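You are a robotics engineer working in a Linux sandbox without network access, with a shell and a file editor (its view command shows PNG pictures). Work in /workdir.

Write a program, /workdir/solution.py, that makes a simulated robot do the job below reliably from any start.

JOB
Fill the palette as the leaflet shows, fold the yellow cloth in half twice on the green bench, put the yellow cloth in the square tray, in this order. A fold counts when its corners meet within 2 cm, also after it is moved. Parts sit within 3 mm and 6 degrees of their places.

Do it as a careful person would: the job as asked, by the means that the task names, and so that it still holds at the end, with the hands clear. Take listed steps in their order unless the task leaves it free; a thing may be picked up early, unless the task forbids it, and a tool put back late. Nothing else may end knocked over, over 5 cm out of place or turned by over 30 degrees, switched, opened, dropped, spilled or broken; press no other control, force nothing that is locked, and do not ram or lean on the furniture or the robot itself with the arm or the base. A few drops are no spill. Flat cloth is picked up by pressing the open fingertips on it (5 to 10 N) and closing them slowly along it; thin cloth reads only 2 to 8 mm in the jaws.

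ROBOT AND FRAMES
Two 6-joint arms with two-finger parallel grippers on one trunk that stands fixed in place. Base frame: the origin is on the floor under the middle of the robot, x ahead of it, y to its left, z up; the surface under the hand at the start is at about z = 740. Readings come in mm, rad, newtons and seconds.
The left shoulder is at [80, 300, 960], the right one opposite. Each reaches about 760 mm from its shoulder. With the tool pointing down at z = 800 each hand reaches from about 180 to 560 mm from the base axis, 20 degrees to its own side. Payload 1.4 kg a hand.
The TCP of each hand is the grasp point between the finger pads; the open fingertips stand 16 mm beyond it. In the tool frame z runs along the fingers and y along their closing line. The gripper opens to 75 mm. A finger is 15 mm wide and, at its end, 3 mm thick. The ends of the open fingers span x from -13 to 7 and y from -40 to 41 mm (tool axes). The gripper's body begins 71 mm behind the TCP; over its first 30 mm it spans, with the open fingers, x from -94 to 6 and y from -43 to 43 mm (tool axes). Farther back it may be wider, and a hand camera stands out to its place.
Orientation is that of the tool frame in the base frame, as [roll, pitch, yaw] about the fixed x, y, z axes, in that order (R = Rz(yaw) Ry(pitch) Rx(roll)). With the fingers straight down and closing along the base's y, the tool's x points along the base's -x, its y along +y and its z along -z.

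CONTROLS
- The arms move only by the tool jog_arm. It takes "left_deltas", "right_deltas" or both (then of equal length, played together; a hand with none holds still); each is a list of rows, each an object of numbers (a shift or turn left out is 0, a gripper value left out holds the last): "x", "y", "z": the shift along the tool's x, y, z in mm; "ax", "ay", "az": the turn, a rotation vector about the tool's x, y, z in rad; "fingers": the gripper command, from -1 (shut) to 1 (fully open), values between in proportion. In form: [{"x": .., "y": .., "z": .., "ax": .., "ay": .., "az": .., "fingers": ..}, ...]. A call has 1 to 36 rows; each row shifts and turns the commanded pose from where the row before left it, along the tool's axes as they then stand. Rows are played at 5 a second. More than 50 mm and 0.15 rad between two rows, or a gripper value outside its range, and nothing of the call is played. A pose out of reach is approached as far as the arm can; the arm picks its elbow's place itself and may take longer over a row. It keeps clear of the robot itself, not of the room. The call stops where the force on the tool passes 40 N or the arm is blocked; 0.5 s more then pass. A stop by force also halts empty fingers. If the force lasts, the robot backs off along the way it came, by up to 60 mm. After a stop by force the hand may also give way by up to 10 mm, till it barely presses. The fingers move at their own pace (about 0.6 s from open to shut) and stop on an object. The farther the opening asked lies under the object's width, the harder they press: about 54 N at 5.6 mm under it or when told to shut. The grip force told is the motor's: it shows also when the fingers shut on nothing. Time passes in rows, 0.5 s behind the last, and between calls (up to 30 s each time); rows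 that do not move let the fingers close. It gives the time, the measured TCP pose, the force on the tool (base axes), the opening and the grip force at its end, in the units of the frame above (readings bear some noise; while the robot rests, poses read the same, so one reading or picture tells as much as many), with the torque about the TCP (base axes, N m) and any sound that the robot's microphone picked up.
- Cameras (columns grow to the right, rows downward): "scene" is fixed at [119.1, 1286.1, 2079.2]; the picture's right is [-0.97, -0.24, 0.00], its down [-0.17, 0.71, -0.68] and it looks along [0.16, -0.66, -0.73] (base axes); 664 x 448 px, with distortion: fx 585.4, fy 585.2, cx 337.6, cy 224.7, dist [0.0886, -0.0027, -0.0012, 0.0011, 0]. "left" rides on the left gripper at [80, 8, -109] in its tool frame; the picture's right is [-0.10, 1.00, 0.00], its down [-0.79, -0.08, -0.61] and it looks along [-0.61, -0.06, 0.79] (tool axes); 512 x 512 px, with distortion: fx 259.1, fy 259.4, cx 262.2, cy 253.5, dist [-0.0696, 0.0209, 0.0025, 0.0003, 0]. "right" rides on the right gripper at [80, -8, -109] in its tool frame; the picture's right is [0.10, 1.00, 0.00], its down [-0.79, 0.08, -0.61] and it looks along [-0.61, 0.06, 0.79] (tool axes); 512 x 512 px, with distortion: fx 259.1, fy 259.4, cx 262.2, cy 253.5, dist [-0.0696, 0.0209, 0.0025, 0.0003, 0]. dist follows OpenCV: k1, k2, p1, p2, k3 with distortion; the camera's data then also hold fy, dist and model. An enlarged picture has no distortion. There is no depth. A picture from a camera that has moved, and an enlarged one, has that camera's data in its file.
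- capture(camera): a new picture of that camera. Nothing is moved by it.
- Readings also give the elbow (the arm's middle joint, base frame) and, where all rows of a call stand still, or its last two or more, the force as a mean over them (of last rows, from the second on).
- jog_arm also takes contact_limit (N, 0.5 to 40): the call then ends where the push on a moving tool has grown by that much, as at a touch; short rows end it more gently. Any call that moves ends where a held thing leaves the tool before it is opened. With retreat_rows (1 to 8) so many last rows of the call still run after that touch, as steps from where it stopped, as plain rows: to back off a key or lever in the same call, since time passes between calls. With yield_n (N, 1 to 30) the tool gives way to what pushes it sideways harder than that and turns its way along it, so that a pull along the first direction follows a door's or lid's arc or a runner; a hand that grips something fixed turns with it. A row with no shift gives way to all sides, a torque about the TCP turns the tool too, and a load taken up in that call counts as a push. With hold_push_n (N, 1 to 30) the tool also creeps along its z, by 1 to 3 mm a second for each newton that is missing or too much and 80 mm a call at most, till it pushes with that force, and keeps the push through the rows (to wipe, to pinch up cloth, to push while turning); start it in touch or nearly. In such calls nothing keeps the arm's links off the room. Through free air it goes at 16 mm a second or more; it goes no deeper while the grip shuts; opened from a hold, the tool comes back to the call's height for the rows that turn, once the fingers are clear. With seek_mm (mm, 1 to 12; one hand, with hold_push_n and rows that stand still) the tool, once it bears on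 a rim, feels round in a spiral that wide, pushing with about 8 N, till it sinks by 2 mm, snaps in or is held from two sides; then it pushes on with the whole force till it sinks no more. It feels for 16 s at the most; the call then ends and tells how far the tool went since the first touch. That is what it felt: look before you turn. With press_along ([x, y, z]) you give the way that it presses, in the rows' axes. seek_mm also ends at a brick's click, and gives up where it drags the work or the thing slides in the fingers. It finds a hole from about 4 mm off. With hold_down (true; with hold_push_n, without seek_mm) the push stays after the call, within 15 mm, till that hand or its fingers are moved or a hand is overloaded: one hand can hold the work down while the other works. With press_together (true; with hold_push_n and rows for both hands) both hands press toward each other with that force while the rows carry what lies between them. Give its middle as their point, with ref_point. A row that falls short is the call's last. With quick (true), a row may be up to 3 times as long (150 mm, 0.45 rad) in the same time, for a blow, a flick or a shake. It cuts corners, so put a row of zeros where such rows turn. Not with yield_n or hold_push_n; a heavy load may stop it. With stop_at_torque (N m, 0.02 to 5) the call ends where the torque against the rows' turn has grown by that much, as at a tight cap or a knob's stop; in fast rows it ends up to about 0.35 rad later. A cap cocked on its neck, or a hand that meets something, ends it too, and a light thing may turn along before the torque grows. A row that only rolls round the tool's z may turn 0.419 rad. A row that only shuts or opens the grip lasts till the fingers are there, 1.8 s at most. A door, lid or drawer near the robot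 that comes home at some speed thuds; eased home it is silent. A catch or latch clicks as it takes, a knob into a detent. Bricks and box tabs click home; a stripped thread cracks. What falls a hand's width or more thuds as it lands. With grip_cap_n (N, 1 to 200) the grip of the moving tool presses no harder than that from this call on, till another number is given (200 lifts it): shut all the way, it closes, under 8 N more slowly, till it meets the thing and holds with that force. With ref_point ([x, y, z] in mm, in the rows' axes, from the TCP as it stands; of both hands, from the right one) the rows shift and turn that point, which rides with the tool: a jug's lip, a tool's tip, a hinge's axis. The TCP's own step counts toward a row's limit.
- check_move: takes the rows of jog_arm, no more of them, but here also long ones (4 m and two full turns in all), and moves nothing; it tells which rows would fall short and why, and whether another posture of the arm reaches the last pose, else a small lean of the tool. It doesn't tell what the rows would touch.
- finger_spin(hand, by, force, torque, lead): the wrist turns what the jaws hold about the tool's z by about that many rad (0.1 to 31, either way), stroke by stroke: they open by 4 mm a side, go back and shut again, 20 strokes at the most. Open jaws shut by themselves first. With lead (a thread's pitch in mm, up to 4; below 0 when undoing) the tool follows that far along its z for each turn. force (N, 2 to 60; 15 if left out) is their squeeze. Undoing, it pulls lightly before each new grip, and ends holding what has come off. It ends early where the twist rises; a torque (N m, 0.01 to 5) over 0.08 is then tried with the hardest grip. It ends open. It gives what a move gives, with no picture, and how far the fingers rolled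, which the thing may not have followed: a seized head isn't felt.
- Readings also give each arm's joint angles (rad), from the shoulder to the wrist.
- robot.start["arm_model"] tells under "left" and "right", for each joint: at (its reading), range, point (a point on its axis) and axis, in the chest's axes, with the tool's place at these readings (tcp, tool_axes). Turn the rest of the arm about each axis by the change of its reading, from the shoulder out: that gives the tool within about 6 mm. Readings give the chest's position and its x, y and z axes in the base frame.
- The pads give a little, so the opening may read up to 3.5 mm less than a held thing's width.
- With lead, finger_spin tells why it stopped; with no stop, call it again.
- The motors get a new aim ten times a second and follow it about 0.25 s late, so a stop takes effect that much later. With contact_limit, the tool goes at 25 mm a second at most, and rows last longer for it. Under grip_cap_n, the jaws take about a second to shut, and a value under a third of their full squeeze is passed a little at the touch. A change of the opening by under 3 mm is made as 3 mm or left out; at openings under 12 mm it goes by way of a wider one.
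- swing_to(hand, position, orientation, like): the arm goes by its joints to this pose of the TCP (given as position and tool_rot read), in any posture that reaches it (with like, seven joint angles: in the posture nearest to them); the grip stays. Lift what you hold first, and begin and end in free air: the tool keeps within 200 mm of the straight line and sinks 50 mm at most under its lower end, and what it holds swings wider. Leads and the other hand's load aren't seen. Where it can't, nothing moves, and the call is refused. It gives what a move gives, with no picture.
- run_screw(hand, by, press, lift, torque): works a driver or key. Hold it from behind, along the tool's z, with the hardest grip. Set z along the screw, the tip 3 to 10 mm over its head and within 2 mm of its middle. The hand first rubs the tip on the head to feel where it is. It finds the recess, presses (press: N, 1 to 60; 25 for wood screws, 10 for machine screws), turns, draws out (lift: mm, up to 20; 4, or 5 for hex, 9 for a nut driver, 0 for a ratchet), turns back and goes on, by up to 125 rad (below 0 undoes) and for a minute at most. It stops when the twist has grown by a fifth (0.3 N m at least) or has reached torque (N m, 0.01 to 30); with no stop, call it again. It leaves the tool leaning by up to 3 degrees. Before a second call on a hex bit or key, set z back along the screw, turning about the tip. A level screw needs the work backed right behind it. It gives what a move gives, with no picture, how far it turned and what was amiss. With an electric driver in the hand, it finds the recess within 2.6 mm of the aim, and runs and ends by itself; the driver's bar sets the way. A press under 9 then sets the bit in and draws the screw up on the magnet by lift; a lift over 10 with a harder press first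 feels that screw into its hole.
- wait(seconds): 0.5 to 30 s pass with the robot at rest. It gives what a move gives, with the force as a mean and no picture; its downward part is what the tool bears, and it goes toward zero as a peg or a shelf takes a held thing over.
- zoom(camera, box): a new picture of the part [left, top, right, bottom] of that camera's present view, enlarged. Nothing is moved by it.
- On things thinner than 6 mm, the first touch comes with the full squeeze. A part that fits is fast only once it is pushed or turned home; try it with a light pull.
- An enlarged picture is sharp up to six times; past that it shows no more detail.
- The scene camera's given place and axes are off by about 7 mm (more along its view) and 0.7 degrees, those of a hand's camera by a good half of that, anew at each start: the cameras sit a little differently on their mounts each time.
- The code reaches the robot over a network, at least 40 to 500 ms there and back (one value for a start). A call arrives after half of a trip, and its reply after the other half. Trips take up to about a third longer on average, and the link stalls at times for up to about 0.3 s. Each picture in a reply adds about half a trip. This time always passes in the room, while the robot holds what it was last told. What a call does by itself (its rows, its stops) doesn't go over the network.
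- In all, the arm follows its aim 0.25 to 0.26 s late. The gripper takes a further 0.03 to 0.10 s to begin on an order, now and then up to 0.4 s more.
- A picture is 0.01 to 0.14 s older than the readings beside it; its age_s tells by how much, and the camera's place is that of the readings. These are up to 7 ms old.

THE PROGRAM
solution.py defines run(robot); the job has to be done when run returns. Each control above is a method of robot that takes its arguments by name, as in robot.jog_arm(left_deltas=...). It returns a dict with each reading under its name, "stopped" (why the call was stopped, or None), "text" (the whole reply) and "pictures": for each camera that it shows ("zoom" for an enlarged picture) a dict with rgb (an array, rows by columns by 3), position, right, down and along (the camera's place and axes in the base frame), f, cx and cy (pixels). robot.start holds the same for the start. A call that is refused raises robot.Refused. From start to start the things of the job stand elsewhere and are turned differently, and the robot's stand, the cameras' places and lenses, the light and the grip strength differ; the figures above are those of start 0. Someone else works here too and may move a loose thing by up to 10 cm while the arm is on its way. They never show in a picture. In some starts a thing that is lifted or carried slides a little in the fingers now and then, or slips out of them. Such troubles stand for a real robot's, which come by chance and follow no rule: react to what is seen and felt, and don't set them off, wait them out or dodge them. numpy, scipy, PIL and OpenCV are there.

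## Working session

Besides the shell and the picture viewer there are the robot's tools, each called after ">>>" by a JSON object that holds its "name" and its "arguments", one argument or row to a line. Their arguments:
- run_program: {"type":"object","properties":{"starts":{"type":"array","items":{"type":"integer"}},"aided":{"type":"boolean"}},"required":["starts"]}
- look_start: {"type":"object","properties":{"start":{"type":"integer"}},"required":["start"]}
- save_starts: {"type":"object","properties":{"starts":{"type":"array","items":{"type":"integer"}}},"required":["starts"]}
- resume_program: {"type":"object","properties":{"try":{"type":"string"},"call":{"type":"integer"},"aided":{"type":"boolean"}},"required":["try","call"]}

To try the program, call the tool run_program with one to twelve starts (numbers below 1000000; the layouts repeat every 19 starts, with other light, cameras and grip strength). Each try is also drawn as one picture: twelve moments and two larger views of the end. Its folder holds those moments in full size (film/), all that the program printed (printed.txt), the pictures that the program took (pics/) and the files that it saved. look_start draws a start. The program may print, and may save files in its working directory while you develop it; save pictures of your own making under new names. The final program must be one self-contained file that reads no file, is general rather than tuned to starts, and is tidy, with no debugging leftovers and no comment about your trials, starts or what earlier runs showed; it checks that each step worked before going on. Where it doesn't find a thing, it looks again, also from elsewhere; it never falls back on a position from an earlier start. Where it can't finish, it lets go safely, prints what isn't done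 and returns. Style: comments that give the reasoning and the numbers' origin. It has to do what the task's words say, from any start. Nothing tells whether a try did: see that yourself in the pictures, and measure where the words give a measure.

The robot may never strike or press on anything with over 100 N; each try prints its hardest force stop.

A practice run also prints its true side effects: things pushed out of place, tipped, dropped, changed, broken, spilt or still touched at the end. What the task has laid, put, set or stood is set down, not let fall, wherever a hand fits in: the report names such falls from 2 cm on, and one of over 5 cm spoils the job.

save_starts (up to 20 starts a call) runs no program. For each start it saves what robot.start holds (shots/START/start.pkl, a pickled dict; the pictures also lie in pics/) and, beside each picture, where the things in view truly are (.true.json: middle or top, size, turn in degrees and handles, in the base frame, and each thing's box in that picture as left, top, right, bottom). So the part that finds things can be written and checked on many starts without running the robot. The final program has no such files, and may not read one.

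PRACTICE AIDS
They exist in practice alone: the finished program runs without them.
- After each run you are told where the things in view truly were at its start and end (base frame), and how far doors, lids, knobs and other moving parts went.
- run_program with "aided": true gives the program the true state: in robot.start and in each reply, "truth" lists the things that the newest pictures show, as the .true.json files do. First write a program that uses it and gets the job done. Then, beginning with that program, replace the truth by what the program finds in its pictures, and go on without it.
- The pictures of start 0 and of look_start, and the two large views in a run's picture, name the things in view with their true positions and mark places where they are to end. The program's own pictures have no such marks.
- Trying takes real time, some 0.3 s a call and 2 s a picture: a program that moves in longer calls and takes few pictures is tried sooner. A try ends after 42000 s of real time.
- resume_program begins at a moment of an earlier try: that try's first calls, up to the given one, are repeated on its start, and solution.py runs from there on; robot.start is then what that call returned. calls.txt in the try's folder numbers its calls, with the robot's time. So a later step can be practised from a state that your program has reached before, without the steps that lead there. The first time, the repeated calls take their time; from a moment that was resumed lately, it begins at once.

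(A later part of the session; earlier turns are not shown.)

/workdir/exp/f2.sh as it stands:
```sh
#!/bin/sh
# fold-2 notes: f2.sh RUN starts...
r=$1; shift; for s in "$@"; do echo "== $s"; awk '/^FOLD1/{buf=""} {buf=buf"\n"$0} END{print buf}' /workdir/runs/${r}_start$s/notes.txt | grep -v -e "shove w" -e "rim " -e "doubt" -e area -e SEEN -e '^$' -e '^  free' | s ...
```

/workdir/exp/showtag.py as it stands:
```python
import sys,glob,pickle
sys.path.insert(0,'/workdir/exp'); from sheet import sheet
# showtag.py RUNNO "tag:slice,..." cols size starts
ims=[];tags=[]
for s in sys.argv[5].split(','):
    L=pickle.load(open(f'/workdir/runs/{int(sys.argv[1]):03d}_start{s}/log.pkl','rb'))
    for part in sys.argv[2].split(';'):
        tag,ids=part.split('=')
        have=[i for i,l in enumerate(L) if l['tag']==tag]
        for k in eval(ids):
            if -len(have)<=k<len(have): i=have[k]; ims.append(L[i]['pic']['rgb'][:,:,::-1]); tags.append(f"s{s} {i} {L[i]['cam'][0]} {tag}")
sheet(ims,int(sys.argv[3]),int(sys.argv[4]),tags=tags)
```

```bash
cd /workdir; exp/f2.sh 050 19 6 9 10 21 28
```

```text
== 19
FOLD1 L1 [285, 211, 742] 2-1 [-8, 5, 4] | L4 [262, -104, 742] 3-4 [-13, 16, 1] d [10, 21] top 757.0
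 PLOUGH left 34 w 2.5 down [ 1.4 -1.3 5.4] slid [3. 4.7 0.2] lean 0.0 -0.11 [[-5, -12, 0], [-7, -13, -3], [-9, -6, 8], [8, 12, -1]] corner [-28.3 -23.9] held [[39, -5, 10], [9, -2, 20]]
 lifted L1 [280, 199, 742] 2-1 [-10, 4, 1] | L4 [269, -66, 749] 3-4 [-29, 4, 11] d [11, 31] top 768.0
 held [[39, 0, 11], [10, 1, 22]]
 pitched L1 [280, 199, 742] 2-1 [-10, 4, 1] | L4 [275, -55, 770] 3-4 [-28, 12, 7] d [11, 31] top 790.0
 PLOUGH right 38 w 3.1 down [ 3. 0.1 -0.3] slid [-1.5 16.9 -0.3] lean 0.2 -0.11 [[6, -3, 0], [7, -3, -1], [1, 3, 1], [0, 0, 0]] corner [ 17.3 -34.5] held [[149, 10, 10], [120, -4, 10]]
 up L1 [286, 196, 742] 2-1 [-9, 4, 0] | L4 [274, -49, 794] 3-4 [-25, 20, 5] d [10, 32] top 811.0
 held [[36, 13, 8], [9, 2, 22]]
 sight left tip [276.3 196.9 741.5] edges [([276.2, 155. , 741.5]), ([321.2, 198.7, 741.5])] true [274. 198. 742.]
 close L1 [284, 194, 742] 2 [-10, 4, 0] 3 [-27, -75, 97] 4 [0, -93, 93] max 135 top 865.0
 lower [276.3 223.1 740. ] seen [281.5 203.1 740. ] holds [ 22.7 -27.5] held [[39, 9, 7], [10, 0, 20]]
 over L1 [282, 194, 743] 2 [-8, 4, 3] 3 [-9, 0, 9] 4 [13, -20, 10] max 33 top 786.0
 tips [([304.6, 175.5, 755.8]), ([410.5, 153.8, 766.5])] pitch -0.72 0.57 floor 745
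 right off L1 [282, 194, 743] 2 [-8, 4, 3] 3 [-9, 0, 9] 4 [13, -20, 10] max 33 top 789.0
FOLD2 L1 [282, 194, 741] 2 [-11, 4, 0] 3 [-16, 11, 2] 4 [5, 2, 7] max 23 top 769.0
 patting L1 [282, 194, 740] 2 [-10, 4, 3] 3 [-17, 12, 6] 4 [5, 7, 5] max 23 top 768.0
 tips [300.1 186.4 746.1]
PAT2 L1 [282, 194, 741] 2 [-11, 4, 1] 3 [-18, 12, 3] 4 [5, 7, 4] max 24 top 768.0
 PLOUGH right 46 w 10.1 down [1.9 1.5 0.6] slid [ 4. 26. -0.4] lean 0.0 0.02 [[-10, -8, 0], [-11, -10, -1], [-12, -11, -1], [-12, -6, 0]] corner [ -0.9 -41.4] held [[108, 95, 32], [85, 95, 3
 lifted L1 [271, 193, 741] 2 [-12, 3, 1] 3 [-19, 11, 2] 4 [4, 7, 6] max 24 top 778.0
 wall L1 [296, -96, 741] 2 [-12, 4, 0] 3 [-18, 7, 5] 4 [-6, -19, 7] max 29 top 826.0
 inside L1 [301, -198, 748] 2 [-12, 5, 2] 3 [-21, 3, 8] 4 [-16, -31, 5] max 36 top 821.0
 laid L1 [303, -214, 746] 2 [-11, 5, 1] 3 [-20, 5, 7] 4 [-18, -31, 8] max 37 top 786.0
 tips [ 357.8 -356.2 760.8] tray [ 358. -300. 745.] [360.0, -297.0, 755.0] w 9.8
TRAY L1 [303, -215, 746] 2 [-11, 6, 1] 3 [-20, 5, 7] 4 [-18, -30, 8] max 37 top 775.0
== 6
FOLD1 L1 [292, 195, 744] 2-1 [-5, 2, 8] | L4 [264, -119, 745] 3-4 [9, 9, 1] d [10, 13] top 763.0
 PLOUGH left 40 w 3.4 down [ 1.2 -1.1 6.3] slid [ 0.9 8.7 -0.5] lean 0.0 -0.06 [[-14, -22, 0], [-13, -19, 0], [15, 8, 25], [22, 17, 17]] corner [-27.2 -31.4] held [[6, 0, -9], [8, -1, 0]]
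 lifted L1 [278, 173, 744] 2-1 [-4, 5, 7] | L4 [284, -72, 767] 3-4 [3, 2, 9] d [9, 10] top 776.0
 held [[5, 1, -8], [8, -1, 2]]
 pitched L1 [278, 173, 744] 2-1 [-4, 5, 7] | L4 [287, -55, 789] 3-4 [3, 6, 6] d [9, 9] top 795.0
 PLOUGH right 38 w 2.6 down [ 2.8 2.2 -1.7] slid [-2.1 18.6 -0.4] lean 0.2 -0.06 [[0, 0, 0], [0, 0, 0], [0, 0, 0], [0, 0, 0]] corner [ 19.3 -35.6] held [[87, 43, -17], [88, 37, -11]]
 up L1 [279, 176, 744] 2-1 [-3, 6, 7] | L4 [288, -49, 811] 3-4 [3, 6, 7] d [10, 10] top 818.0
 held [[4, 4, -8], [7, 3, 1]]
 sight left tip [280.5 182.1 741.5] edges [([275.3, 137.7, 741.5]), ([325.6, 182.7, 741.5])] true [279. 176. 744.]
 close L1 [279, 176, 744] 2 [-3, 6, 7] 3 [19, -74, 113] 4 [15, -81, 107] max 136 top 876.0
 lower [282.6 204.3 740. ] seen [278.2 185.6 740. ] holds [ 23.4 -32.5] held [[7, 1, -8], [10, -1, 2]]
 over L1 [279, 177, 741] 2 [-2, 8, 2] 3 [17, -5, 31] 4 [13, -12, 26] max 37 top 794.0
 tips [([301. , 153.5, 754.9]), ([372.8, 141.7, 765.7])] pitch -0.72 0.56 floor 746
 right off L1 [279, 177, 741] 2 [-2, 8, 2] 3 [17, -5, 31] 4 [13, -12, 26] max 37 top 794.0
FOLD2 L1 [279, 177, 741] 2 [-3, 8, 0] 3 [-14, 11, 1] 4 [-6, 6, 4] max 18 top 762.0
 patting L1 [279, 177, 741] 2 [-4, 8, 1] 3 [-16, 11, 1] 4 [-16, 6, 3] max 19 top 764.0
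 tips [296.6 168.3 745.9]
PAT2 L1 [279, 177, 741] 2 [-4, 8, 1] 3 [-16, 12, 0] 4 [-16, 7, 3] max 20 top 762.0
 PLOUGH right 46 w 10.1 down [ 0.6 1.8 -0.2] slid [ 4.6 26.4 -0.4] lean 0.0 0.0 [[6, 10, 0], [7, 11, 0], [7, 10, 0], [7, 10, 0]] corner [ -0.6 -41.7] held [[83, 118, 38], [83, 113, 34]]
 lifted L1 [284, 169, 741] 2 [-5, 7, 1] 3 [-17, 10, 2] 4 [-16, -1, 3] max 20 top 836.0
 wall L1 [322, -132, 741] 2 [-3, 8, 1] 3 [-11, 13, 3] 4 [-24, -15, 4] max 31 top 867.0
 inside L1 [318, -221, 746] 2 [-4, 14, 0] 3 [-13, 14, 4] 4 [-26, -20, 2] max 41 top 860.0
 laid L1 [318, -218, 746] 2 [-3, 14, 0] 3 [-12, 15, 5] 4 [-26, -18, 0] max 39 top 785.0
 tips [ 367.1 -348.1 761.2] tray [ 367. -294. 745.] [368.0, -293.0, 755.0] w 9.6
TRAY L1 [318, -218, 746] 2 [-3, 14, 0] 3 [-12, 15, 5] 4 [-27, -20, 0] max 42 top 773.0
== 9
FOLD1 L1 [272, 215, 748] 2-1 [12, 5, -1] | L4 [273, -101, 741] 3-4 [3, 9, 2] d [13, 10] top 758.0
 PLOUGH left 34 w 2.8 down [ 0.4 -0.8 5.8] slid [4.5 5.1 0.8] lean 0.0 0.01 [[-3, -7, 0], [-3, -7, 0], [2, -5, 17], [11, 4, 0]] corner [-30.1 -27.5] held [[31, -8, 1], [26, -11, 20]]
 lifted L1 [269, 208, 748] 2-1 [12, 5, -1] | L4 [281, -68, 761] 3-4 [-6, -1, 8] d [13, 10] top 769.0
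 held [[31, -9, 3], [25, -7, 11]]
 pitched L1 [269, 208, 748] 2-1 [12, 5, -1] | L4 [283, -51, 783] 3-4 [-3, 0, 9] d [13, 9] top 792.0
 PLOUGH right 38 w 2.8 down [1.6 2.6 2.1] slid [-3.2 14.5 -0.4] lean 0.2 0.01 [[5, -1, -1], [5, -1, 0], [-1, 1, 0], [1, 1, 1]] corner [ 22.8 -34.3] held [[124, 25, -6], [117, 24, 1]]
 up L1 [274, 207, 748] 2-1 [12, 5, -1] | L4 [284, -43, 807] 3-4 [-6, 2, 6] d [13, 9] top 813.0
 held [[30, -7, 2], [24, -5, 8]]
 sight left tip [276.3 196.4 741.5] edges [([271.7, 155. , 741.5]), ([317.7, 212.3, 741.5])] true [274. 207. 747.]
 close L1 [274, 207, 747] 2 [12, 5, 0] 3 [-2, -92, 108] 4 [7, -98, 104] max 146 top 872.0
 lower [269.5 221.8 740. ] seen [271.1 211.8 740. ] holds [ 30.7 -24.8] held [[33, -3, 0], [24, -5, 7]]
 over L1 [272, 208, 742] 2 [6, 4, 7] 3 [0, -9, 24] 4 [9, -15, 22] max 28 top 793.0
 tips [([303. , 186.6, 752.9]), ([386.2, 173.3, 766. ])] pitch -0.72 0.56 floor 746
 right off L1 [272, 208, 742] 2 [6, 4, 7] 3 [0, -9, 24] 4 [9, -15, 22] max 28 top 790.0
FOLD2 L1 [271, 208, 741] 2 [2, 5, 1] 3 [-13, 1, 5] 4 [-10, -2, 7] max 16 top 759.0
 patting L1 [271, 208, 741] 2 [2, 6, 1] 3 [-12, 1, 7] 4 [-9, -3, 10] max 17 top 760.0
 tips [287.9 193.5 747. ]
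PAT2 L1 [271, 208, 741] 2 [2, 5, 1] 3 [-13, 1, 7] 4 [-11, -2, 8] max 17 top 759.0
 PLOUGH right 46 w 10.5 down [1.4 1.1 2.4] slid [ 2.7 26.3 -0.7] lean 0.0 0.07 [[-17, -11, 0], [-19, -11, 0], [-17, -14, -2], [-17, -14, -2]] corner [ 1.5 -41. ] held [[112, 94, 30], [110, 9
 lifted L1 [282, 187, 741] 2 [0, 6, 1] 3 [-12, -1, 2] 4 [-9, -5, 7] max 15 top 889.0
 wall L1 [326, -147, 761] 2 [73, 64, -20] 3 [62, 66, -17] 4 [-2, -4, 6] max 105 top 911.0
 inside L1 [329, -150, 771] 2 [77, 57, -30] 3 [69, 58, -29] 4 [-3, -5, 5] max 107 top 874.0
 laid L1 [332, -175, 756] 2 [69, 50, -8] 3 [61, 55, 8] 4 [-5, -9, 0] max 95 top 796.0
 tips [ 377.6 -325.4 761.4] tray [ 379. -273. 745.] [380.0, -270.0, 755.0] w 10.2
TRAY L1 [331, -175, 755] 2 [70, 50, -7] 3 [62, 55, 7] 4 [-4, -9, 1] max 95 top 795.0
== 10
FOLD1 L1 [299, 209, 749] 2-1 [10, 8, 2] | L4 [270, -102, 742] 3-4 [1, 7, 1] d [13, 7] top 762.0
 PLOUGH left 40 w 3.0 down [ 1. -2. 3.7] slid [ 2.6 11.1 0.5] lean 0.0 -0.08 [[-7, -10, -3], [-13, -13, -2], [7, 11, 19], [9, 17, 11]] corner [-27.7 -29.9] held [[25, -1, -2], [24, -3, 6]]
 lifted L1 [293, 200, 746] 2-1 [3, 4, 3] | L4 [277, -55, 763] 3-4 [0, 3, 8] d [6, 9] top 771.0
 held [[23, 0, -2], [23, -2, 6]]
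 pitched L1 [293, 200, 746] 2-1 [3, 4, 3] | L4 [282, -42, 787] 3-4 [2, 8, 5] d [6, 10] top 792.0
 PLOUGH right 38 w 2.4 down [ 2.3 1.1 -2.4] slid [-0.7 16.6 0.1] lean 0.2 -0.08 [[1, 0, -1], [1, 0, 0], [0, 0, 0], [0, 0, 0]] corner [ 18.9 -35. ] held [[106, 45, -9], [106, 36, -5]]
 up L1 [294, 200, 745] 2-1 [3, 4, 4] | L4 [282, -35, 808] 3-4 [3, 8, 5] d [6, 10] top 813.0
 held [[20, 4, -3], [23, 0, 5]]
 sight left tip [298.7 199.6 741.5] edges [([290.1, 156.3, 741.5]), ([340.7, 200.7, 741.5])] true [294. 200. 746.]
 close L1 [294, 200, 746] 2 [3, 4, 3] 3 [2, -82, 108] 4 [0, -91, 104] max 139 top 873.0
 lower [296. 220.3 740. ] seen [294.1 204.6 740. ] holds [ 22.6 -32.1] held [[21, 2, -5], [22, -2, 4]]
 over L1 [293, 201, 743] 2 [2, 5, 2] 3 [8, -8, 20] 4 [5, -18, 20] max 29 top 791.0
 tips [([316.9, 173. , 753.7]), ([392.5, 158. , 765.5])] pitch -0.72 0.56 floor 744
 right off L1 [293, 201, 743] 2 [2, 5, 2] 3 [8, -7, 20] 4 [5, -18, 20] max 29 top 798.0
FOLD2 L1 [293, 201, 741] 2 [-1, 5, 1] 3 [-8, 7, 2] 4 [1, -8, 10] max 19 top 767.0
 patting L1 [293, 201, 741] 2 [-1, 5, 1] 3 [-10, 7, 4] 4 [-3, -2, 7] max 13 top 767.0
 tips [310.2 184.9 746.3]
PAT2 L1 [293, 201, 741] 2 [-1, 5, 1] 3 [-10, 7, 3] 4 [-6, -1, 8] max 13 top 767.0
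 PLOUGH right 46 w 9.6 down [ 0.9 2.6 -0.2] slid [ 4.7 25.2 0.3] lean 0.0 0.0 [[-19, -11, 0], [-21, -11, 0], [-21, -13, 0], [-21, -11, -2]] corner [ -0.8 -42.5] held [[106, 99, 31], [102, 93
 lifted L1 [301, 185, 741] 2 [-2, 5, 1] 3 [-11, 6, 3] 4 [-8, 1, 5] max 13 top 892.0
 wall L1 [326, -166, 764] 2 [78, 47, -23] 3 [73, 50, -21] 4 [-11, -14, 12] max 113 top 918.0
 inside L1 [325, -241, 753] 2 [70, 108, -12] 3 [65, 108, -11] 4 [1, 9, -3] max 129 top 886.0
 laid L1 [325, -243, 758] 2 [85, 102, 4] 3 [82, 101, 10] 4 [5, 8, 1] max 133 top 795.0
 tips [ 384.8 -343.3 760.3] tray [ 382. -291. 745.] [380.0, -289.0, 755.0] w 8.6
TRAY L1 [326, -243, 758] 2 [85, 101, 2] 3 [82, 100, 8] 4 [4, 8, 0] max 132 top 798.0
== 21
FOLD1 L1 [276, 218, 750] 2-1 [10, 6, -2] | L4 [280, -97, 741] 3-4 [4, 13, 3] d [12, 14] top 758.0
 PLOUGH left 40 w 2.9 down [ 0.8 -1.6 5.5] slid [ 2.4 8.3 -0.1] lean 0.0 0.01 [[-8, -15, -3], [-6, -15, 0], [26, 4, 29], [11, 17, 8]] corner [-30.3 -32.8] held [[4, 0, -12], [24, -3, 12]]
 lifted L1 [269, 206, 749] 2-1 [11, 6, -1] | L4 [286, -51, 757] 3-4 [19, 5, 22] d [13, 29] top 779.0
 held [[4, 2, -11], [23, -1, 12]]
 pitched L1 [269, 206, 749] 2-1 [11, 6, -1] | L4 [289, -37, 783] 3-4 [20, 16, 14] d [13, 29] top 797.0
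 PLOUGH right 38 w 2.9 down [ 2.4 2.8 -0.7] slid [-1.9 16.7 -0.2] lean 0.2 0.01 [[1, 0, 0], [1, 0, 0], [0, 0, 1], [-1, 0, 0]] corner [ 22.1 -34.4] held [[80, 34, -22], [97, 16, -6]]
 up L1 [270, 206, 749] 2-1 [11, 6, -1] | L4 [291, -33, 811] 3-4 [19, 16, 13] d [13, 28] top 824.0
 held [[3, 5, -13], [22, 0, 7]]
 sight left tip [270.3 190.2 741.5] edges [([270. , 151. , 741.5]), ([314.8, 208.8, 741.5])] true [269. 206. 749.]
 close L1 [269, 206, 749] 2 [12, 6, -1] 3 [37, -79, 110] 4 [17, -95, 100] max 143 top 881.0
 lower [273.2 224. 740. ] seen [269.2 208.1 740. ] holds [ 31.3 -29.9] held [[4, 2, -12], [24, -3, 6]]
 over L1 [267, 206, 742] 2 [5, 6, 6] 3 [31, -6, 30] 4 [11, -23, 22] max 44 top 789.0
 tips [([300.6, 177.2, 753.7]), ([365.9, 172.6, 765.9])] pitch -0.72 0.57 floor 746
 right off L1 [267, 206, 742] 2 [5, 6, 6] 3 [30, -6, 30] 4 [11, -23, 22] max 43 top 807.0
FOLD2 L1 [266, 206, 741] 2 [3, 6, 0] 3 [-12, 31, 4] 4 [2, 22, 13] max 33 top 764.0
 patting L1 [266, 206, 741] 2 [3, 7, 1] 3 [-12, 31, 5] 4 [3, 22, 16] max 34 top 764.0
 tips [288. 190.3 746.2]
PAT2 L1 [266, 206, 741] 2 [3, 6, 0] 3 [-13, 31, 5] 4 [0, 23, 12] max 34 top 764.0
 PLOUGH right 46 w 9.6 down [1.5 1.8 0.3] slid [ 3.1 27.4 -1. ] lean 0.0 0.1 [[-13, -11, 0], [-15, -10, 0], [-20, -15, -1], [-20, -11, -2]] corner [ 2.5 -41.5] held [[113, 114, 34], [101, 11
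 lifted L1 [264, 186, 741] 2 [2, 6, 0] 3 [-16, 29, 6] 4 [-4, 23, 11] max 34 top 830.0
 wall L1 [301, -131, 741] 2 [3, 8, 0] 3 [-4, 36, 3] 4 [5, 22, 10] max 36 top 862.0
 inside L1 [300, -224, 746] 2 [5, 19, 0] 3 [0, 51, 15] 4 [9, 38, 10] max 53 top 857.0
 laid L1 [299, -220, 746] 2 [6, 18, 0] 3 [2, 47, 14] 4 [11, 37, 11] max 49 top 781.0
 tips [ 365.7 -331.2 760.3] tray [ 364. -279. 745.] [362.0, -277.0, 755.0] w 8.6
TRAY L1 [299, -220, 746] 2 [6, 18, 0] 3 [2, 47, 14] 4 [10, 36, 10] max 49 top 778.0
== 28
FOLD1 L1 [259, 200, 746] 2-1 [4, 8, 1] | L4 [265, -112, 741] 3-4 [5, 5, 4] d [9, 8] top 755.0
 PLOUGH left 40 w 3.3 down [ 0.6 -0.3 6.6] slid [ 2.3 9.3 -0.3] lean 0.0 0.02 [[-5, -15, 1], [-6, -15, 2], [8, 13, 19], [13, 14, 14]] corner [-30.1 -34.1] held [[21, -2, -2], [21, -7, 6]]
 lifted L1 [254, 185, 746] 2-1 [3, 8, 2] | L4 [275, -70, 761] 3-4 [0, 4, 7] d [9, 8] top 769.0
 held [[21, -1, 1], [21, -4, 8]]
 pitched L1 [254, 185, 746] 2-1 [3, 8, 2] | L4 [276, -55, 785] 3-4 [1, 9, 4] d [9, 10] top 789.0
 PLOUGH right 38 w 2.9 down [-0.2 0.7 0.7] slid [-4.7 16.4 -0.3] lean 0.2 0.02 [[2, 0, 0], [3, 0, 0], [0, 2, 0], [0, 0, 0]] corner [ 24.5 -32.3] held [[119, 26, -3], [119, 14, 0]]
 up L1 [256, 185, 746] 2-1 [4, 8, 2] | L4 [276, -49, 806] 3-4 [1, 10, 5] d [9, 11] top 827.0
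 held [[20, 3, -1], [21, -2, 8]]
 sight left tip [258.5 181.5 741.5] edges [([258. , 139.5, 741.5]), ([297.7, 194.3, 741.5])] true [256. 185. 746.]
 close L1 [256, 185, 746] 2 [4, 7, 2] 3 [20, -80, 107] 4 [19, -90, 103] max 141 top 887.0
 lower [262.5 209.9 740. ] seen [257.1 193.7 740. ] holds [ 31.1 -31.2] held [[20, 2, -3], [21, -3, 7]]
 over L1 [255, 186, 741] 2 [3, 7, 3] 3 [16, -11, 30] 4 [13, -20, 22] max 36 top 805.0
 tips [([288.5, 161.4, 755.1]), ([380.7, 159.8, 766. ])] pitch -0.71 0.57 floor 747
 right off L1 [255, 186, 741] 2 [3, 7, 3] 3 [16, -11, 30] 4 [14, -19, 22] max 36 top 807.0
FOLD2 L1 [255, 187, 741] 2 [3, 7, 0] 3 [-1, 35, 4] 4 [5, 24, 13] max 35 top 762.0
 patting L1 [255, 188, 741] 2 [3, 7, 0] 3 [-2, 36, 5] 4 [-3, 29, 9] max 36 top 754.0
 tips [275.1 176.3 748. ]
PAT2 L1 [255, 188, 741] 2 [2, 7, 0] 3 [-2, 36, 3] 4 [-3, 30, 6] max 36 top 754.0
 PLOUGH right 46 w 10.3 down [1.4 2.9 1.1] slid [ 4.1 29.4 -0.7] lean 0.0 0.06 [[2, 8, 0], [2, 9, 0], [0, 9, 0], [0, 8, 0]] corner [ 0.8 -42.8] held [[88, 133, 40], [90, 127, 35]]
 lifted L1 [270, 169, 741] 2 [0, 18, 0] 3 [-10, 48, 2] 4 [-10, 40, 4] max 49 top 885.0
 wall L1 [317, -166, 774] 2 [82, 59, -33] 3 [100, 85, -30] 4 [7, 29, -21] max 135 top 910.0
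 inside L1 [318, -258, 751] 2-1 [82, 149, -10] | L4 [320, -139, 770] 3-4 [97, 56, -26] d [170, 115] top 875.0
 laid L1 [314, -263, 747] 2 [88, 134, 17] 3 [103, 152, 4] 4 [9, 100, 5] max 184 top 792.0
 tips [ 374.4 -320.2 761.1] tray [ 376. -270. 745.] [374.0, -267.0, 755.0] w 9.9
TRAY L1 [314, -262, 746] 2 [88, 133, 19] 3 [103, 151, 6] 4 [9, 99, 6] max 183 top 791.0
```

```bash
cd /workdir && exp/f2.sh 050 2 25 14; for s in 7 4 26; do echo "=== $s"; grep -v -e doubt runs/050_start$s/notes.txt | cut -c1-170 | sed 's/array//g; s/  */ /g' | tail -42; done
```

```text
== 2
FOLD1 L1 [273, 217, 752] 2-1 [9, 3, -4] | L4 [264, -96, 742] 3-4 [7, 5, 5] d [10, 10] top 759.0
 PLOUGH left 34 w 2.7 down [ 1. -0.9 5.8] slid [-0.9 20.1 0.7] lean 0.0 -0.02 [[-2, -6, 2], [-1, -6, 0], [-3, 15, 12], [6, 19, 12]] corner [-25.5 -26.6] held [[21, -5, 2], [19, -7, 7]]
 lifted L1 [271, 211, 754] 2-1 [11, 3, -6] | L4 [266, -55, 780] 3-4 [-1, 2, 4] d [13, 5] top 788.0
 held [[23, -3, 3], [21, -4, 7]]
 pitched L1 [271, 211, 754] 2-1 [11, 3, -6] | L4 [269, -33, 787] 3-4 [-2, 4, 3] d [13, 5] top 793.0
== 25
FOLD1 L1 [274, 199, 741] 2-1 [2, 10, 6] | L4 [272, -115, 744] 3-4 [-4, 11, -3] d [12, 12] top 756.0
 PLOUGH left 34 w 1.9 down [ 1.1 -1.1 7.3] slid [-3.5 21.1 2.7] lean 0.0 -0.02 [[-2, -5, 0], [-2, -6, 0], [-3, 7, 7], [1, 18, -3]] corner [-25.6 -26.4] held [[32, -13, 16], [24, -14, 23]]
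 lifted L1 [272, 194, 741] 2-1 [2, 9, 5] | L4 [270, -85, 754] 3-4 [-8, 6, 14] d [10, 17] top 777.0
 held [[34, -11, 18], [25, -14, 33]]
 pitched L1 [272, 194, 741] 2-1 [2, 9, 5] | L4 [271, -72, 766] 3-4 [-10, 17, 11] d [10, 23] top 783.0
== 14
FOLD1 L1 [275, 223, 741] 2-1 [-2, 2, 13] | L4 [280, -91, 741] 3-4 [-18, 8, 0] d [13, 20] top 757.0
 PLOUGH left 40 w 2.7 down [ 0.3 -1.2 6.4] slid [-1.1 25.1 0.4] lean 0.0 0.0 [[-1, -4, 1], [0, -4, 1], [8, 24, 25], [1, 34, 4]] corner [-24.3 -32.7] held [[20, 3, -3], [9, 1, 18]]
 lifted L1 [274, 220, 741] 2-1 [0, 3, 15] | L4 [278, -39, 767] 3-4 [-9, 4, 24] d [15, 26] top 791.0
 held [[17, 4, -6], [8, 3, 18]]
 pitched L1 [274, 220, 741] 2-1 [1, 3, 15] | L4 [278, -21, 775] 3-4 [-8, 13, 20] d [15, 25] top 795.0
=== 7
 pinch right slid [7. 5.2 0.7] w 2.5 2.5 lean 0.56 yaw 57 held [ 2. -1.4 2. ]
 sight left True [518. 123.6 740. ] [-1.3 -3.4 0. ] true [-3. -1.6 1. ] log 17
 pinch left slid [12.6 -7. 2.7] w 2.5 2.5 lean 0.21 yaw -63 held [19.7 2.1 10.7]
 hang [[310, 178, 771], [366, -78, 794], [328, -97, 1066], [337, 188, 1054]] d [263 275 284 285 373 404] 0.1 1078.0
 half 131 154 [21, 37]
 laid [[288, 203, 741], [344, -83, 741], [556, -93, 789], [563, 187, 772]] d [218 277 281 291 349 402] 0.74 801.0
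SEEN [[288, 203, 741], [344, -83, 741], [589, -89, 741], [598, 186, 741]] d [245 275 291 310 370 419] 0.82 769.0
 area 0.85 True [285.8 317.3 285.8 317.3] call 113 log 22 t 196.0
TAKE [('left', True, 1.0, 0, 2)]
 sight left True [288.7 201.4 740. ] [ 1.8 -1.6 0. ] true [-0.7 1.6 1. ] log 22
 pinch left slid [11.6 -0.8 2.3] w 2.5 2.5 lean 0.0 yaw -93 held [23.6 -1.6 11.5]
 peeled [[330, 297, 854], [294, 121, 741], [471, -64, 745], [530, 218, 741]] d [212 243 255 256 288 403] 0.58 873.0
 guess [292. 77.7 740. ] [(([291.9, 118.4, 741.5]), np.float64(0.3))] log 23
TAKE [('right', True, 1.0, 1, 3)]
 sight right True [291.9 118.4 740. ] [1.8 1.8 0. ] true [1.1 2.6 1. ] log 25
 pinch right slid [16.3 22.3 5.6] w 1.8 1.8 lean 0.56 yaw 57 held [19.4 26.2 9.1]
 hang [[283, 190, 1055], [259, -13, 932], [257, -98, 830], [272, 91, 805]] d [133 165 191 239 269 366] 0.14 1071.0
 half 110 118 [25, 53]
 back L1 [432, -19, 755] 2-1 [2, 207, 94] | L4 [506, -131, 748] 3-4 [-159, 200, 10] d [227, 256] top 868.0 log 26
 back L1 [430, -26, 752] 2-1 [6, 215, 97] | L4 [478, -126, 750] 3-4 [-138, 198, 9] d [236, 242] top 868.0 log 28
 laid L1 [338, -24, 741] 2-1 [-51, 213, 36] | L4 [373, -126, 748] 3-4 [112, 207, -7] d [222, 235] top 790.0 log 30
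SEEN [[235, 189, 741], [338, -24, 741], [373, -127, 748], [485, 81, 741]] d [109 181 236 237 272 345] 0.51 783.0
 area 0.53 True [240.5 318.4 240.5 318.4] call 193 log 38 t 332.7
TAKE [('left', True, 1.2, 3, 5), ('right', False, 0.6, 2, 15)]
 sight right False [ 384.2 -134.1 740. ] [-12.5 9. 0. ] true [-11.2 7.1 8. ] log 38
 call 204 jog_arm stopped in row 15 (right hand): the held thing left the tool; the commanded pose is now the measured one [('stopped in row 15 (right hand)', 'the held 
 pinch right slid [14.7 17.1 0.7] w 1.8 1.8 lean 0.35 yaw 63 held [3.8 0.4 4. ]
 sight left True [489.8 83.1 740. ] [-4.2 -5. 0. ] true [-4.8 -2.1 1. ] log 39
 pinch left slid [ 4.5 -2.8 3.5] w 2.0 2.0 lean 0.28 yaw -112 held [18.9 9.8 15.9]
 hang [[327, 118, 786], [345, -107, 878], [327, -87, 1065], [342, 210, 1050]] d [189 244 280 298 346 361] 0.12 1088.0
 half 137 154 [35, 26]
 laid [[332, 116, 741], [497, -83, 741], [559, -87, 793], [574, 204, 770]] d [ 81 259 259 292 299 309] 0.55 814.0
SEEN [[332, 116, 741], [497, -83, 741], [578, -100, 749], [601, 192, 741]] d [ 83 259 280 293 294 327] 0.62 785.0
 area 0.68 True [283.1 278.4 283.1 278.4] call 241 log 44 t 422.5
TAKE [('left', True, 1.0, 0, 3)]
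 sight left True [332.1 113. 740. ] [ 2. -1.4 0. ] true [-0.1 3. 1. ] log 44
 pinch left slid [ 9. -0. 2.7] w 2.5 2.5 lean 0.0 yaw -68 held [28.4 -4.9 16.8]
 peeled [[383, 217, 848], [424, 35, 741], [565, -97, 747], [568, 210, 741]] d [193 214 215 227 307 377] 0.51 878.0
 guess [351. -5.1 740. ] [] log 45
 peeled [[382, 267, 849], [419, 84, 741], [528, -88, 744], [571, 211, 741]] d [198 204 216 225 302 398] 0.5 877.0
 guess [348.9 44.3 740. ] [] log 47
TROUBLE no second corner comes out of the cloth [('spread', 2135), ('take_near_edge', 2127), ('peel', 2106)]
=== 4
TAKE [('left', True, 1.3, 3, 4), ('right', False, 1.5, 2, 4)]
 sight right False [ 358.7 -154.6 740. ] [-4. 1.3 0. ] true [ 3.3 -2.4 1. ] log 16
 pinch right slid [ 4.3 2.4 -1.7] w 1.8 1.8 lean 0.49 yaw 67 held [14.2 0.8 8.5]
 sight left True [403.2 37. 740. ] [-0.1 -2. 0. ] true [-2.2 -0. 2. ] log 17
 pinch left slid [-1.2 -7.6 4.4] w 3.0 3.0 lean 0.0 yaw -17 held [14.7 20.1 20.7]
 hang [[379, 91, 771], [353, -130, 772], [335, -153, 1055], [366, 68, 1050]] d [223 223 280 285 342 377] 0.12 1071.0
 half 106 154 [17, 26]
 laid [[295, 92, 741], [292, -146, 741], [566, -147, 780], [591, 66, 760]] d [215 238 277 298 363 367] 0.66 799.0
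SEEN [[295, 92, 741], [292, -146, 741], [601, -143, 749], [588, 38, 741]] d [182 238 298 309 349 386] 0.73 763.0
 area 0.77 True [240. 324. 240. 324.] call 99 log 22 t 134.5
TAKE [('left', True, 1.0, 0, 2)]
 sight left True [296.8 91.2 740. ] [-1.4 -2.3 0. ] true [-1.8 0.8 1. ] log 22
 pinch left slid [ 8.7 -1.1 5.5] w 3.5 3.5 lean 0.0 yaw -95 held [ 17.7 -29. 22.3]
TAKE [('right', True, 1.0, 1, 3)]
 sight right True [ 293.5 -144.3 740. ] [-0.3 -0.3 0. ] true [-2.5 -1.7 1. ] log 23
 pinch right slid [ 8.3 0.3 -2.4] w 2.2 2.2 lean 0.0 yaw 90 held [24.4 11.3 12.8]
 peeled [[261, -132, 741], [323, -266, 850], [511, -236, 748], [493, -17, 741]] d [184 216 220 259 271 321] 0.49 879.0
 guess [296.2 -51.2 740. ] [(([ 261.3, -134.4, 741.5]), np.float64(0.1))] log 24
TROUBLE no second corner comes out of the cloth [('spread', 2135), ('take_near_edge', 2127), ('peel', 2106)]
SEEN [[326, -112, 750], [543, -94, 756], [330, -159, 745], [493, -25, 741]] d [ 47 87 189 211 218 223] 0.32 791.0
 area 0.33 True [174.3 239.8 174.3 239.8] call 151 log 30 t 224.1
TAKE [('left', False, 0.4, 3, 115), ('right', True, 1.5, 2, 5)]
 sight left False [404.7 48.4 740. ] [10.9 14.7 0. ] true [ 88.3 -73.4 1. ] log 30
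 pinch left slid [ 0.5 -3.2 5.3] w 1.2 1.2 lean 0.49 yaw -85 held [-65.5 69.1 59.2]
 sight left False [415.6 63.1 740. ] [ 6.1 -5.9 0. ] true [ 78.4 -88.1 1. ] log 31
 call 170 jog_arm stopped in row 10 (left hand): the held thing left the tool; the commanded pose is now the measured one [('stopped in row 10 (left hand)', 'the held th
 pinch left slid [ 1.7 -4.4 5.9] w 2.8 2.8 lean 0.56 yaw -85 held [-54.9 67.5 62.2]
 sight right True [ 331.6 -158.4 740. ] [-2. 5.6 0. ] true [-3.6 4.4 6. ] log 32
 pinch right slid [10.8 4.1 -2. ] w 2.5 2.5 lean 0.14 yaw 104 held [12.6 2.1 -3.5]
 hang [[506, -92, 1019], [569, -9, 898], [528, -156, 1073], [561, 92, 950]] d [ 87 114 160 204 232 279] 0.14 1081.0
 half 116 154 [21, 26]
 laid [[287, -83, 741], [417, -20, 757], [288, -152, 790], [370, 102, 741]] d [ 85 132 145 187 203 271] 0.23 803.0
SEEN [[286, -82, 741], [417, -20, 758], [285, -158, 750], [370, 102, 741]] d [ 77 132 146 191 202 274] 0.25 795.0
 area 0.25 True [230.6 174.2 230.6 174.2] call 212 log 41 t 318.5
TAKE [('left', False, 0.6, 3, 10), ('right', True, 0.8, 1, 19)]
 sight left False [378.8 105.7 740. ] [-7.1 -8.2 0. ] true [-8.8 -3.7 1. ] log 41
 pinch left slid [ 5.9 -11.7 7.8] w 3.0 2.8 lean 0.63 yaw -83 held [ 7.9 16.4 20.7]
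 sight right True [423.3 -18.9 740. ] [ -3.3 -25.7 0. ] true [ -5.3 -10.1 18. ] log 42
 pinch right slid [ 3.9 6.1 -3.6] w 2.8 2.8 lean 0.63 yaw 115 held [ 0.1 0.2 14.6]
 hang [[342, -19, 850], [334, -174, 1053], [380, -43, 836], [345, 127, 1032]] d [ 47 233 256 258 262 302] 0.21 1068.0
 half 152 154 [21, 29]
 laid [[567, -39, 741], [566, -175, 782], [599, -62, 748], [573, 131, 753]] d [ 40 123 142 171 195 307] 0.29 798.0
=== 26
cleared 3
SEEN [[338, 48, 741], [375, -58, 741], [427, -63, 742], [515, 122, 741]] d [ 52 112 142 192 205 228] 0.28 802.0
 area 0.29 True [146.5 253.7 146.5 253.7] call 64 log 16 t 77.7
TAKE [('left', True, 1.5, 3, 3), ('right', False, 0.9, 2, 13)]
 sight right False [415.6 -57.3 740. ] [-5.8 1.5 0. ] true [11.4 -5.7 2. ] log 16
 call 74 jog_arm stopped in row 12 (right hand): the held thing left the tool; the commanded pose is now the measured one [('stopped in row 12 (right hand)', 'the held t
 pinch right slid [2.8 5.7 1.3] w 2.3 2.3 lean 0.63 yaw 57 held [ 9.9 -1. 10.9]
 sight left True [517.6 123.2 740. ] [-1.9 -4. 0. ] true [-2.6 -1.2 1. ] log 17
 pinch left slid [ 5.8 -3.7 1.6] w 1.9 1.9 lean 0.14 yaw -62 held [18.5 12.1 15.4]
 hang [[317, 187, 768], [374, -70, 783], [328, -85, 1055], [347, 179, 1049]] d [264 265 276 283 365 396] 0.11 1067.0
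 half 122 154 [19, 31]
 laid [[280, 196, 741], [339, -66, 741], [557, -88, 772], [572, 174, 768]] d [221 262 269 294 336 398] 0.74 784.0
SEEN [[280, 196, 741], [339, -66, 741], [574, -101, 741], [595, 182, 741]] d [238 269 284 315 356 418] 0.83 769.0
 area 0.87 True [288. 318. 288. 318.] call 108 log 22 t 135.0
TAKE [('left', True, 1.0, 0, 3)]
 sight left True [279.9 192.9 740. ] [ 0.6 -2.2 0. ] true [0.1 3.1 1. ] log 22
 pinch left slid [ 9.1 -1.7 2. ] w 2.5 2.3 lean 0.0 yaw -91 held [24.5 0.7 7.7]
 peeled [[321, 283, 856], [292, 98, 741], [480, -67, 749], [529, 226, 741]] d [220 244 250 269 297 399] 0.58 871.0
 guess [283.2 58.6 740. ] [(([291.2, 95.8, 741.5]), np.float64(5.5))] log 23
 peeled [[320, 333, 857], [297, 155, 741], [450, -33, 753], [528, 252, 741]] d [214 243 251 252 296 402] 0.56 872.0
 guess [281.9 109.9 740. ] [] log 25
TROUBLE no second corner comes out of the cloth [('spread', 2135), ('take_near_edge', 2127), ('peel', 2106)]
SEEN [[539, 89, 762], [294, 71, 741], [472, -36, 750], [339, 181, 741]] d [119 142 208 221 247 255] 0.33 789.0
 area 0.34 True [183.2 226. 183.2 226. ] call 151 log 31 t 204.6
TAKE [('left', False, 0.6, 0, 24), ('right', True, 1.5, 2, 11)]
 sight left False [545.6 81.1 740. ] [-11.7 -9.4 0. ] true [-6.6 7.9 22. ] log 31
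 pinch left slid [ 6.9 -8.5 3.7] w 3.4 2.9 lean 0.63 yaw -110 held [ 10.1 -2.5 -17.3]
 sight right True [475.7 -39.1 740. ] [-6.4 4.2 0. ] true [-3.7 3.1 10. ] log 32
 pinch right slid [ 8.4 14. 0.9] w 8.6 8.4 lean 0.63 yaw 90 held [ 5.5 -5.5 -17.9]
 hang [[327, 241, 1074], [324, 77, 841], [332, -112, 1078], [335, 60, 825]] d [ 26 285 303 306 308 353] 0.25 1078.0
 half 153 154 [9, 39]
 laid [[562, 236, 791], [410, 67, 755], [563, -118, 798], [411, 57, 757]] d [ 10 230 235 237 244 354] 0.32 798.0
SEEN [[596, 234, 741], [410, 67, 755], [563, -137, 749], [411, 57, 757]] d [ 10 247 250 255 257 373] 0.35 782.0
 area 0.36 True [368.4 176.3 368.4 176.3] call 198 log 37 t 269.3
TAKE [('left', False, 1.5, 0, 11), ('right', False, 0.4, 1, 15)]
 sight left False [586.4 229.7 740. ] [8.9 3.8 0. ] true [9.6 4.3 1. ] log 37
 pinch left slid [13.3 -6.1 2.2] w 2.3 2.3 lean 0.49 yaw -74 held [11.9 0.9 13.4]
 sight right False [412.4 67.5 740. ] [6.5 2.4 0. ] true [-0.4 2.5 16. ] log 38
 pinch right slid [21.6 12.4 2.9] w 2.3 2.3 lean 0.56 yaw 6 held [ 4.4 -0.4 -3.1]
 hang [[533, 190, 1050], [522, -77, 1067], [569, -146, 821], [540, -76, 1067]] d [ 18 257 260 267 268 408] 0.16 1068.0
 half 123 154 [10, 32]
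 laid [[289, 197, 770], [289, -77, 791], [437, -149, 767], [272, -78, 773]] d [ 25 166 180 275 276 376] 0.34 797.0
```

```bash
cd /workdir
cp -r src src_050; grep -A1 PAT2 runs/050_start{19,6,9,10,21,28}/notes.txt -A2 | grep area; python3 exp/showtag.py 050 "tray=range(0,5);intray=[0]" 6 300 19,6,21,9
```

```text
runs/050_start19/notes.txt-  area 0.28 True [157.5 172.  157.5 172. ] call 256 log 53 t 410.6
runs/050_start6/notes.txt-  area 0.28 True [168. 172. 168. 172.] call 236 log 51 t 356.0
runs/050_start9/notes.txt-  area 0.28 True [167.1 170.7 167.1 170.7] call 240 log 51 t 312.8
runs/050_start10/notes.txt-  area 0.27 True [164. 164. 164. 164.] call 254 log 51 t 330.4
runs/050_start21/notes.txt-  area 0.30 True [177.8 171.1 177.8 171.1] call 245 log 51 t 317.4
runs/050_start28/notes.txt-  area 0.30 True [179.5 164.6 179.5 164.6] call 252 log 53 t 368.6
```

View /workdir/v/a.png

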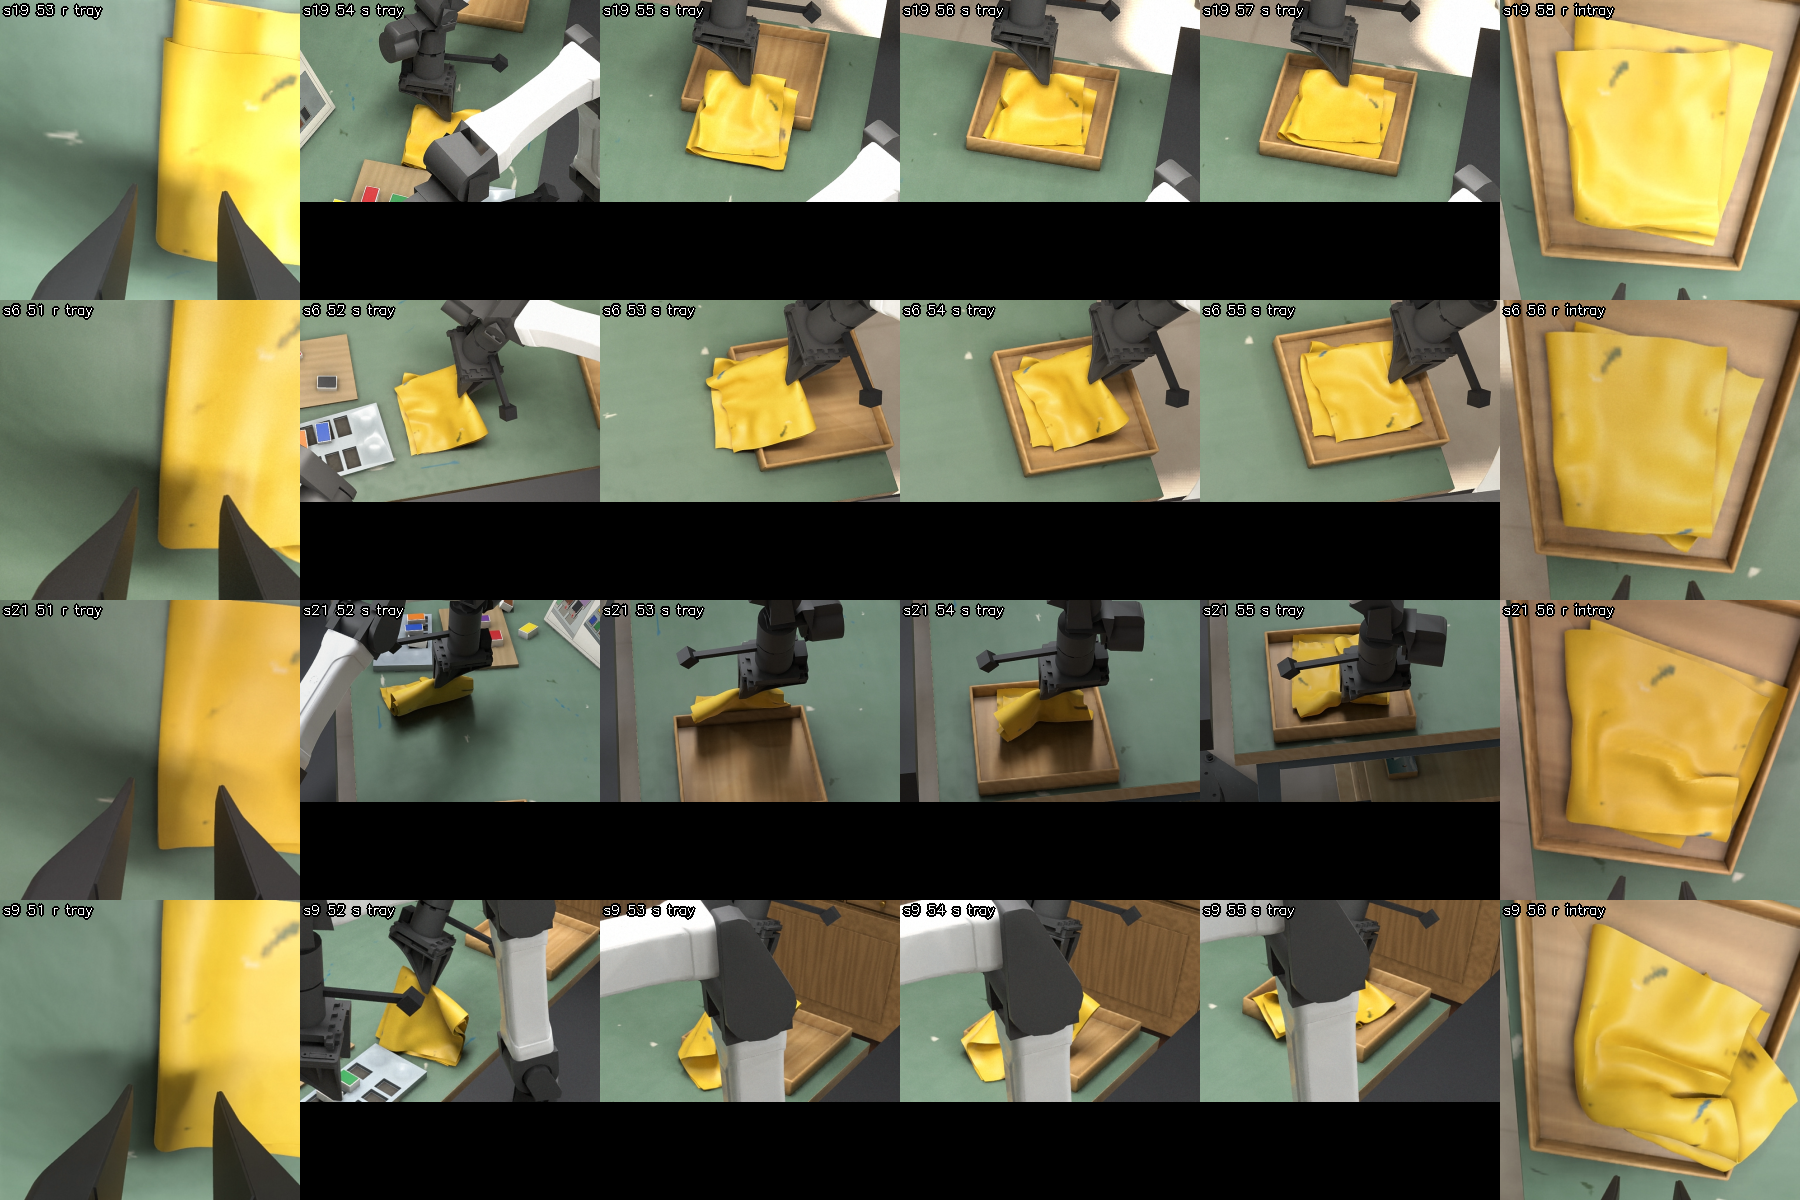

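```bash
cd /workdir && python3 exp/showtag.py 050 "fold2=range(0,7)" 7 270 2,25,14,21,28,10
```

```text
(no output)
```

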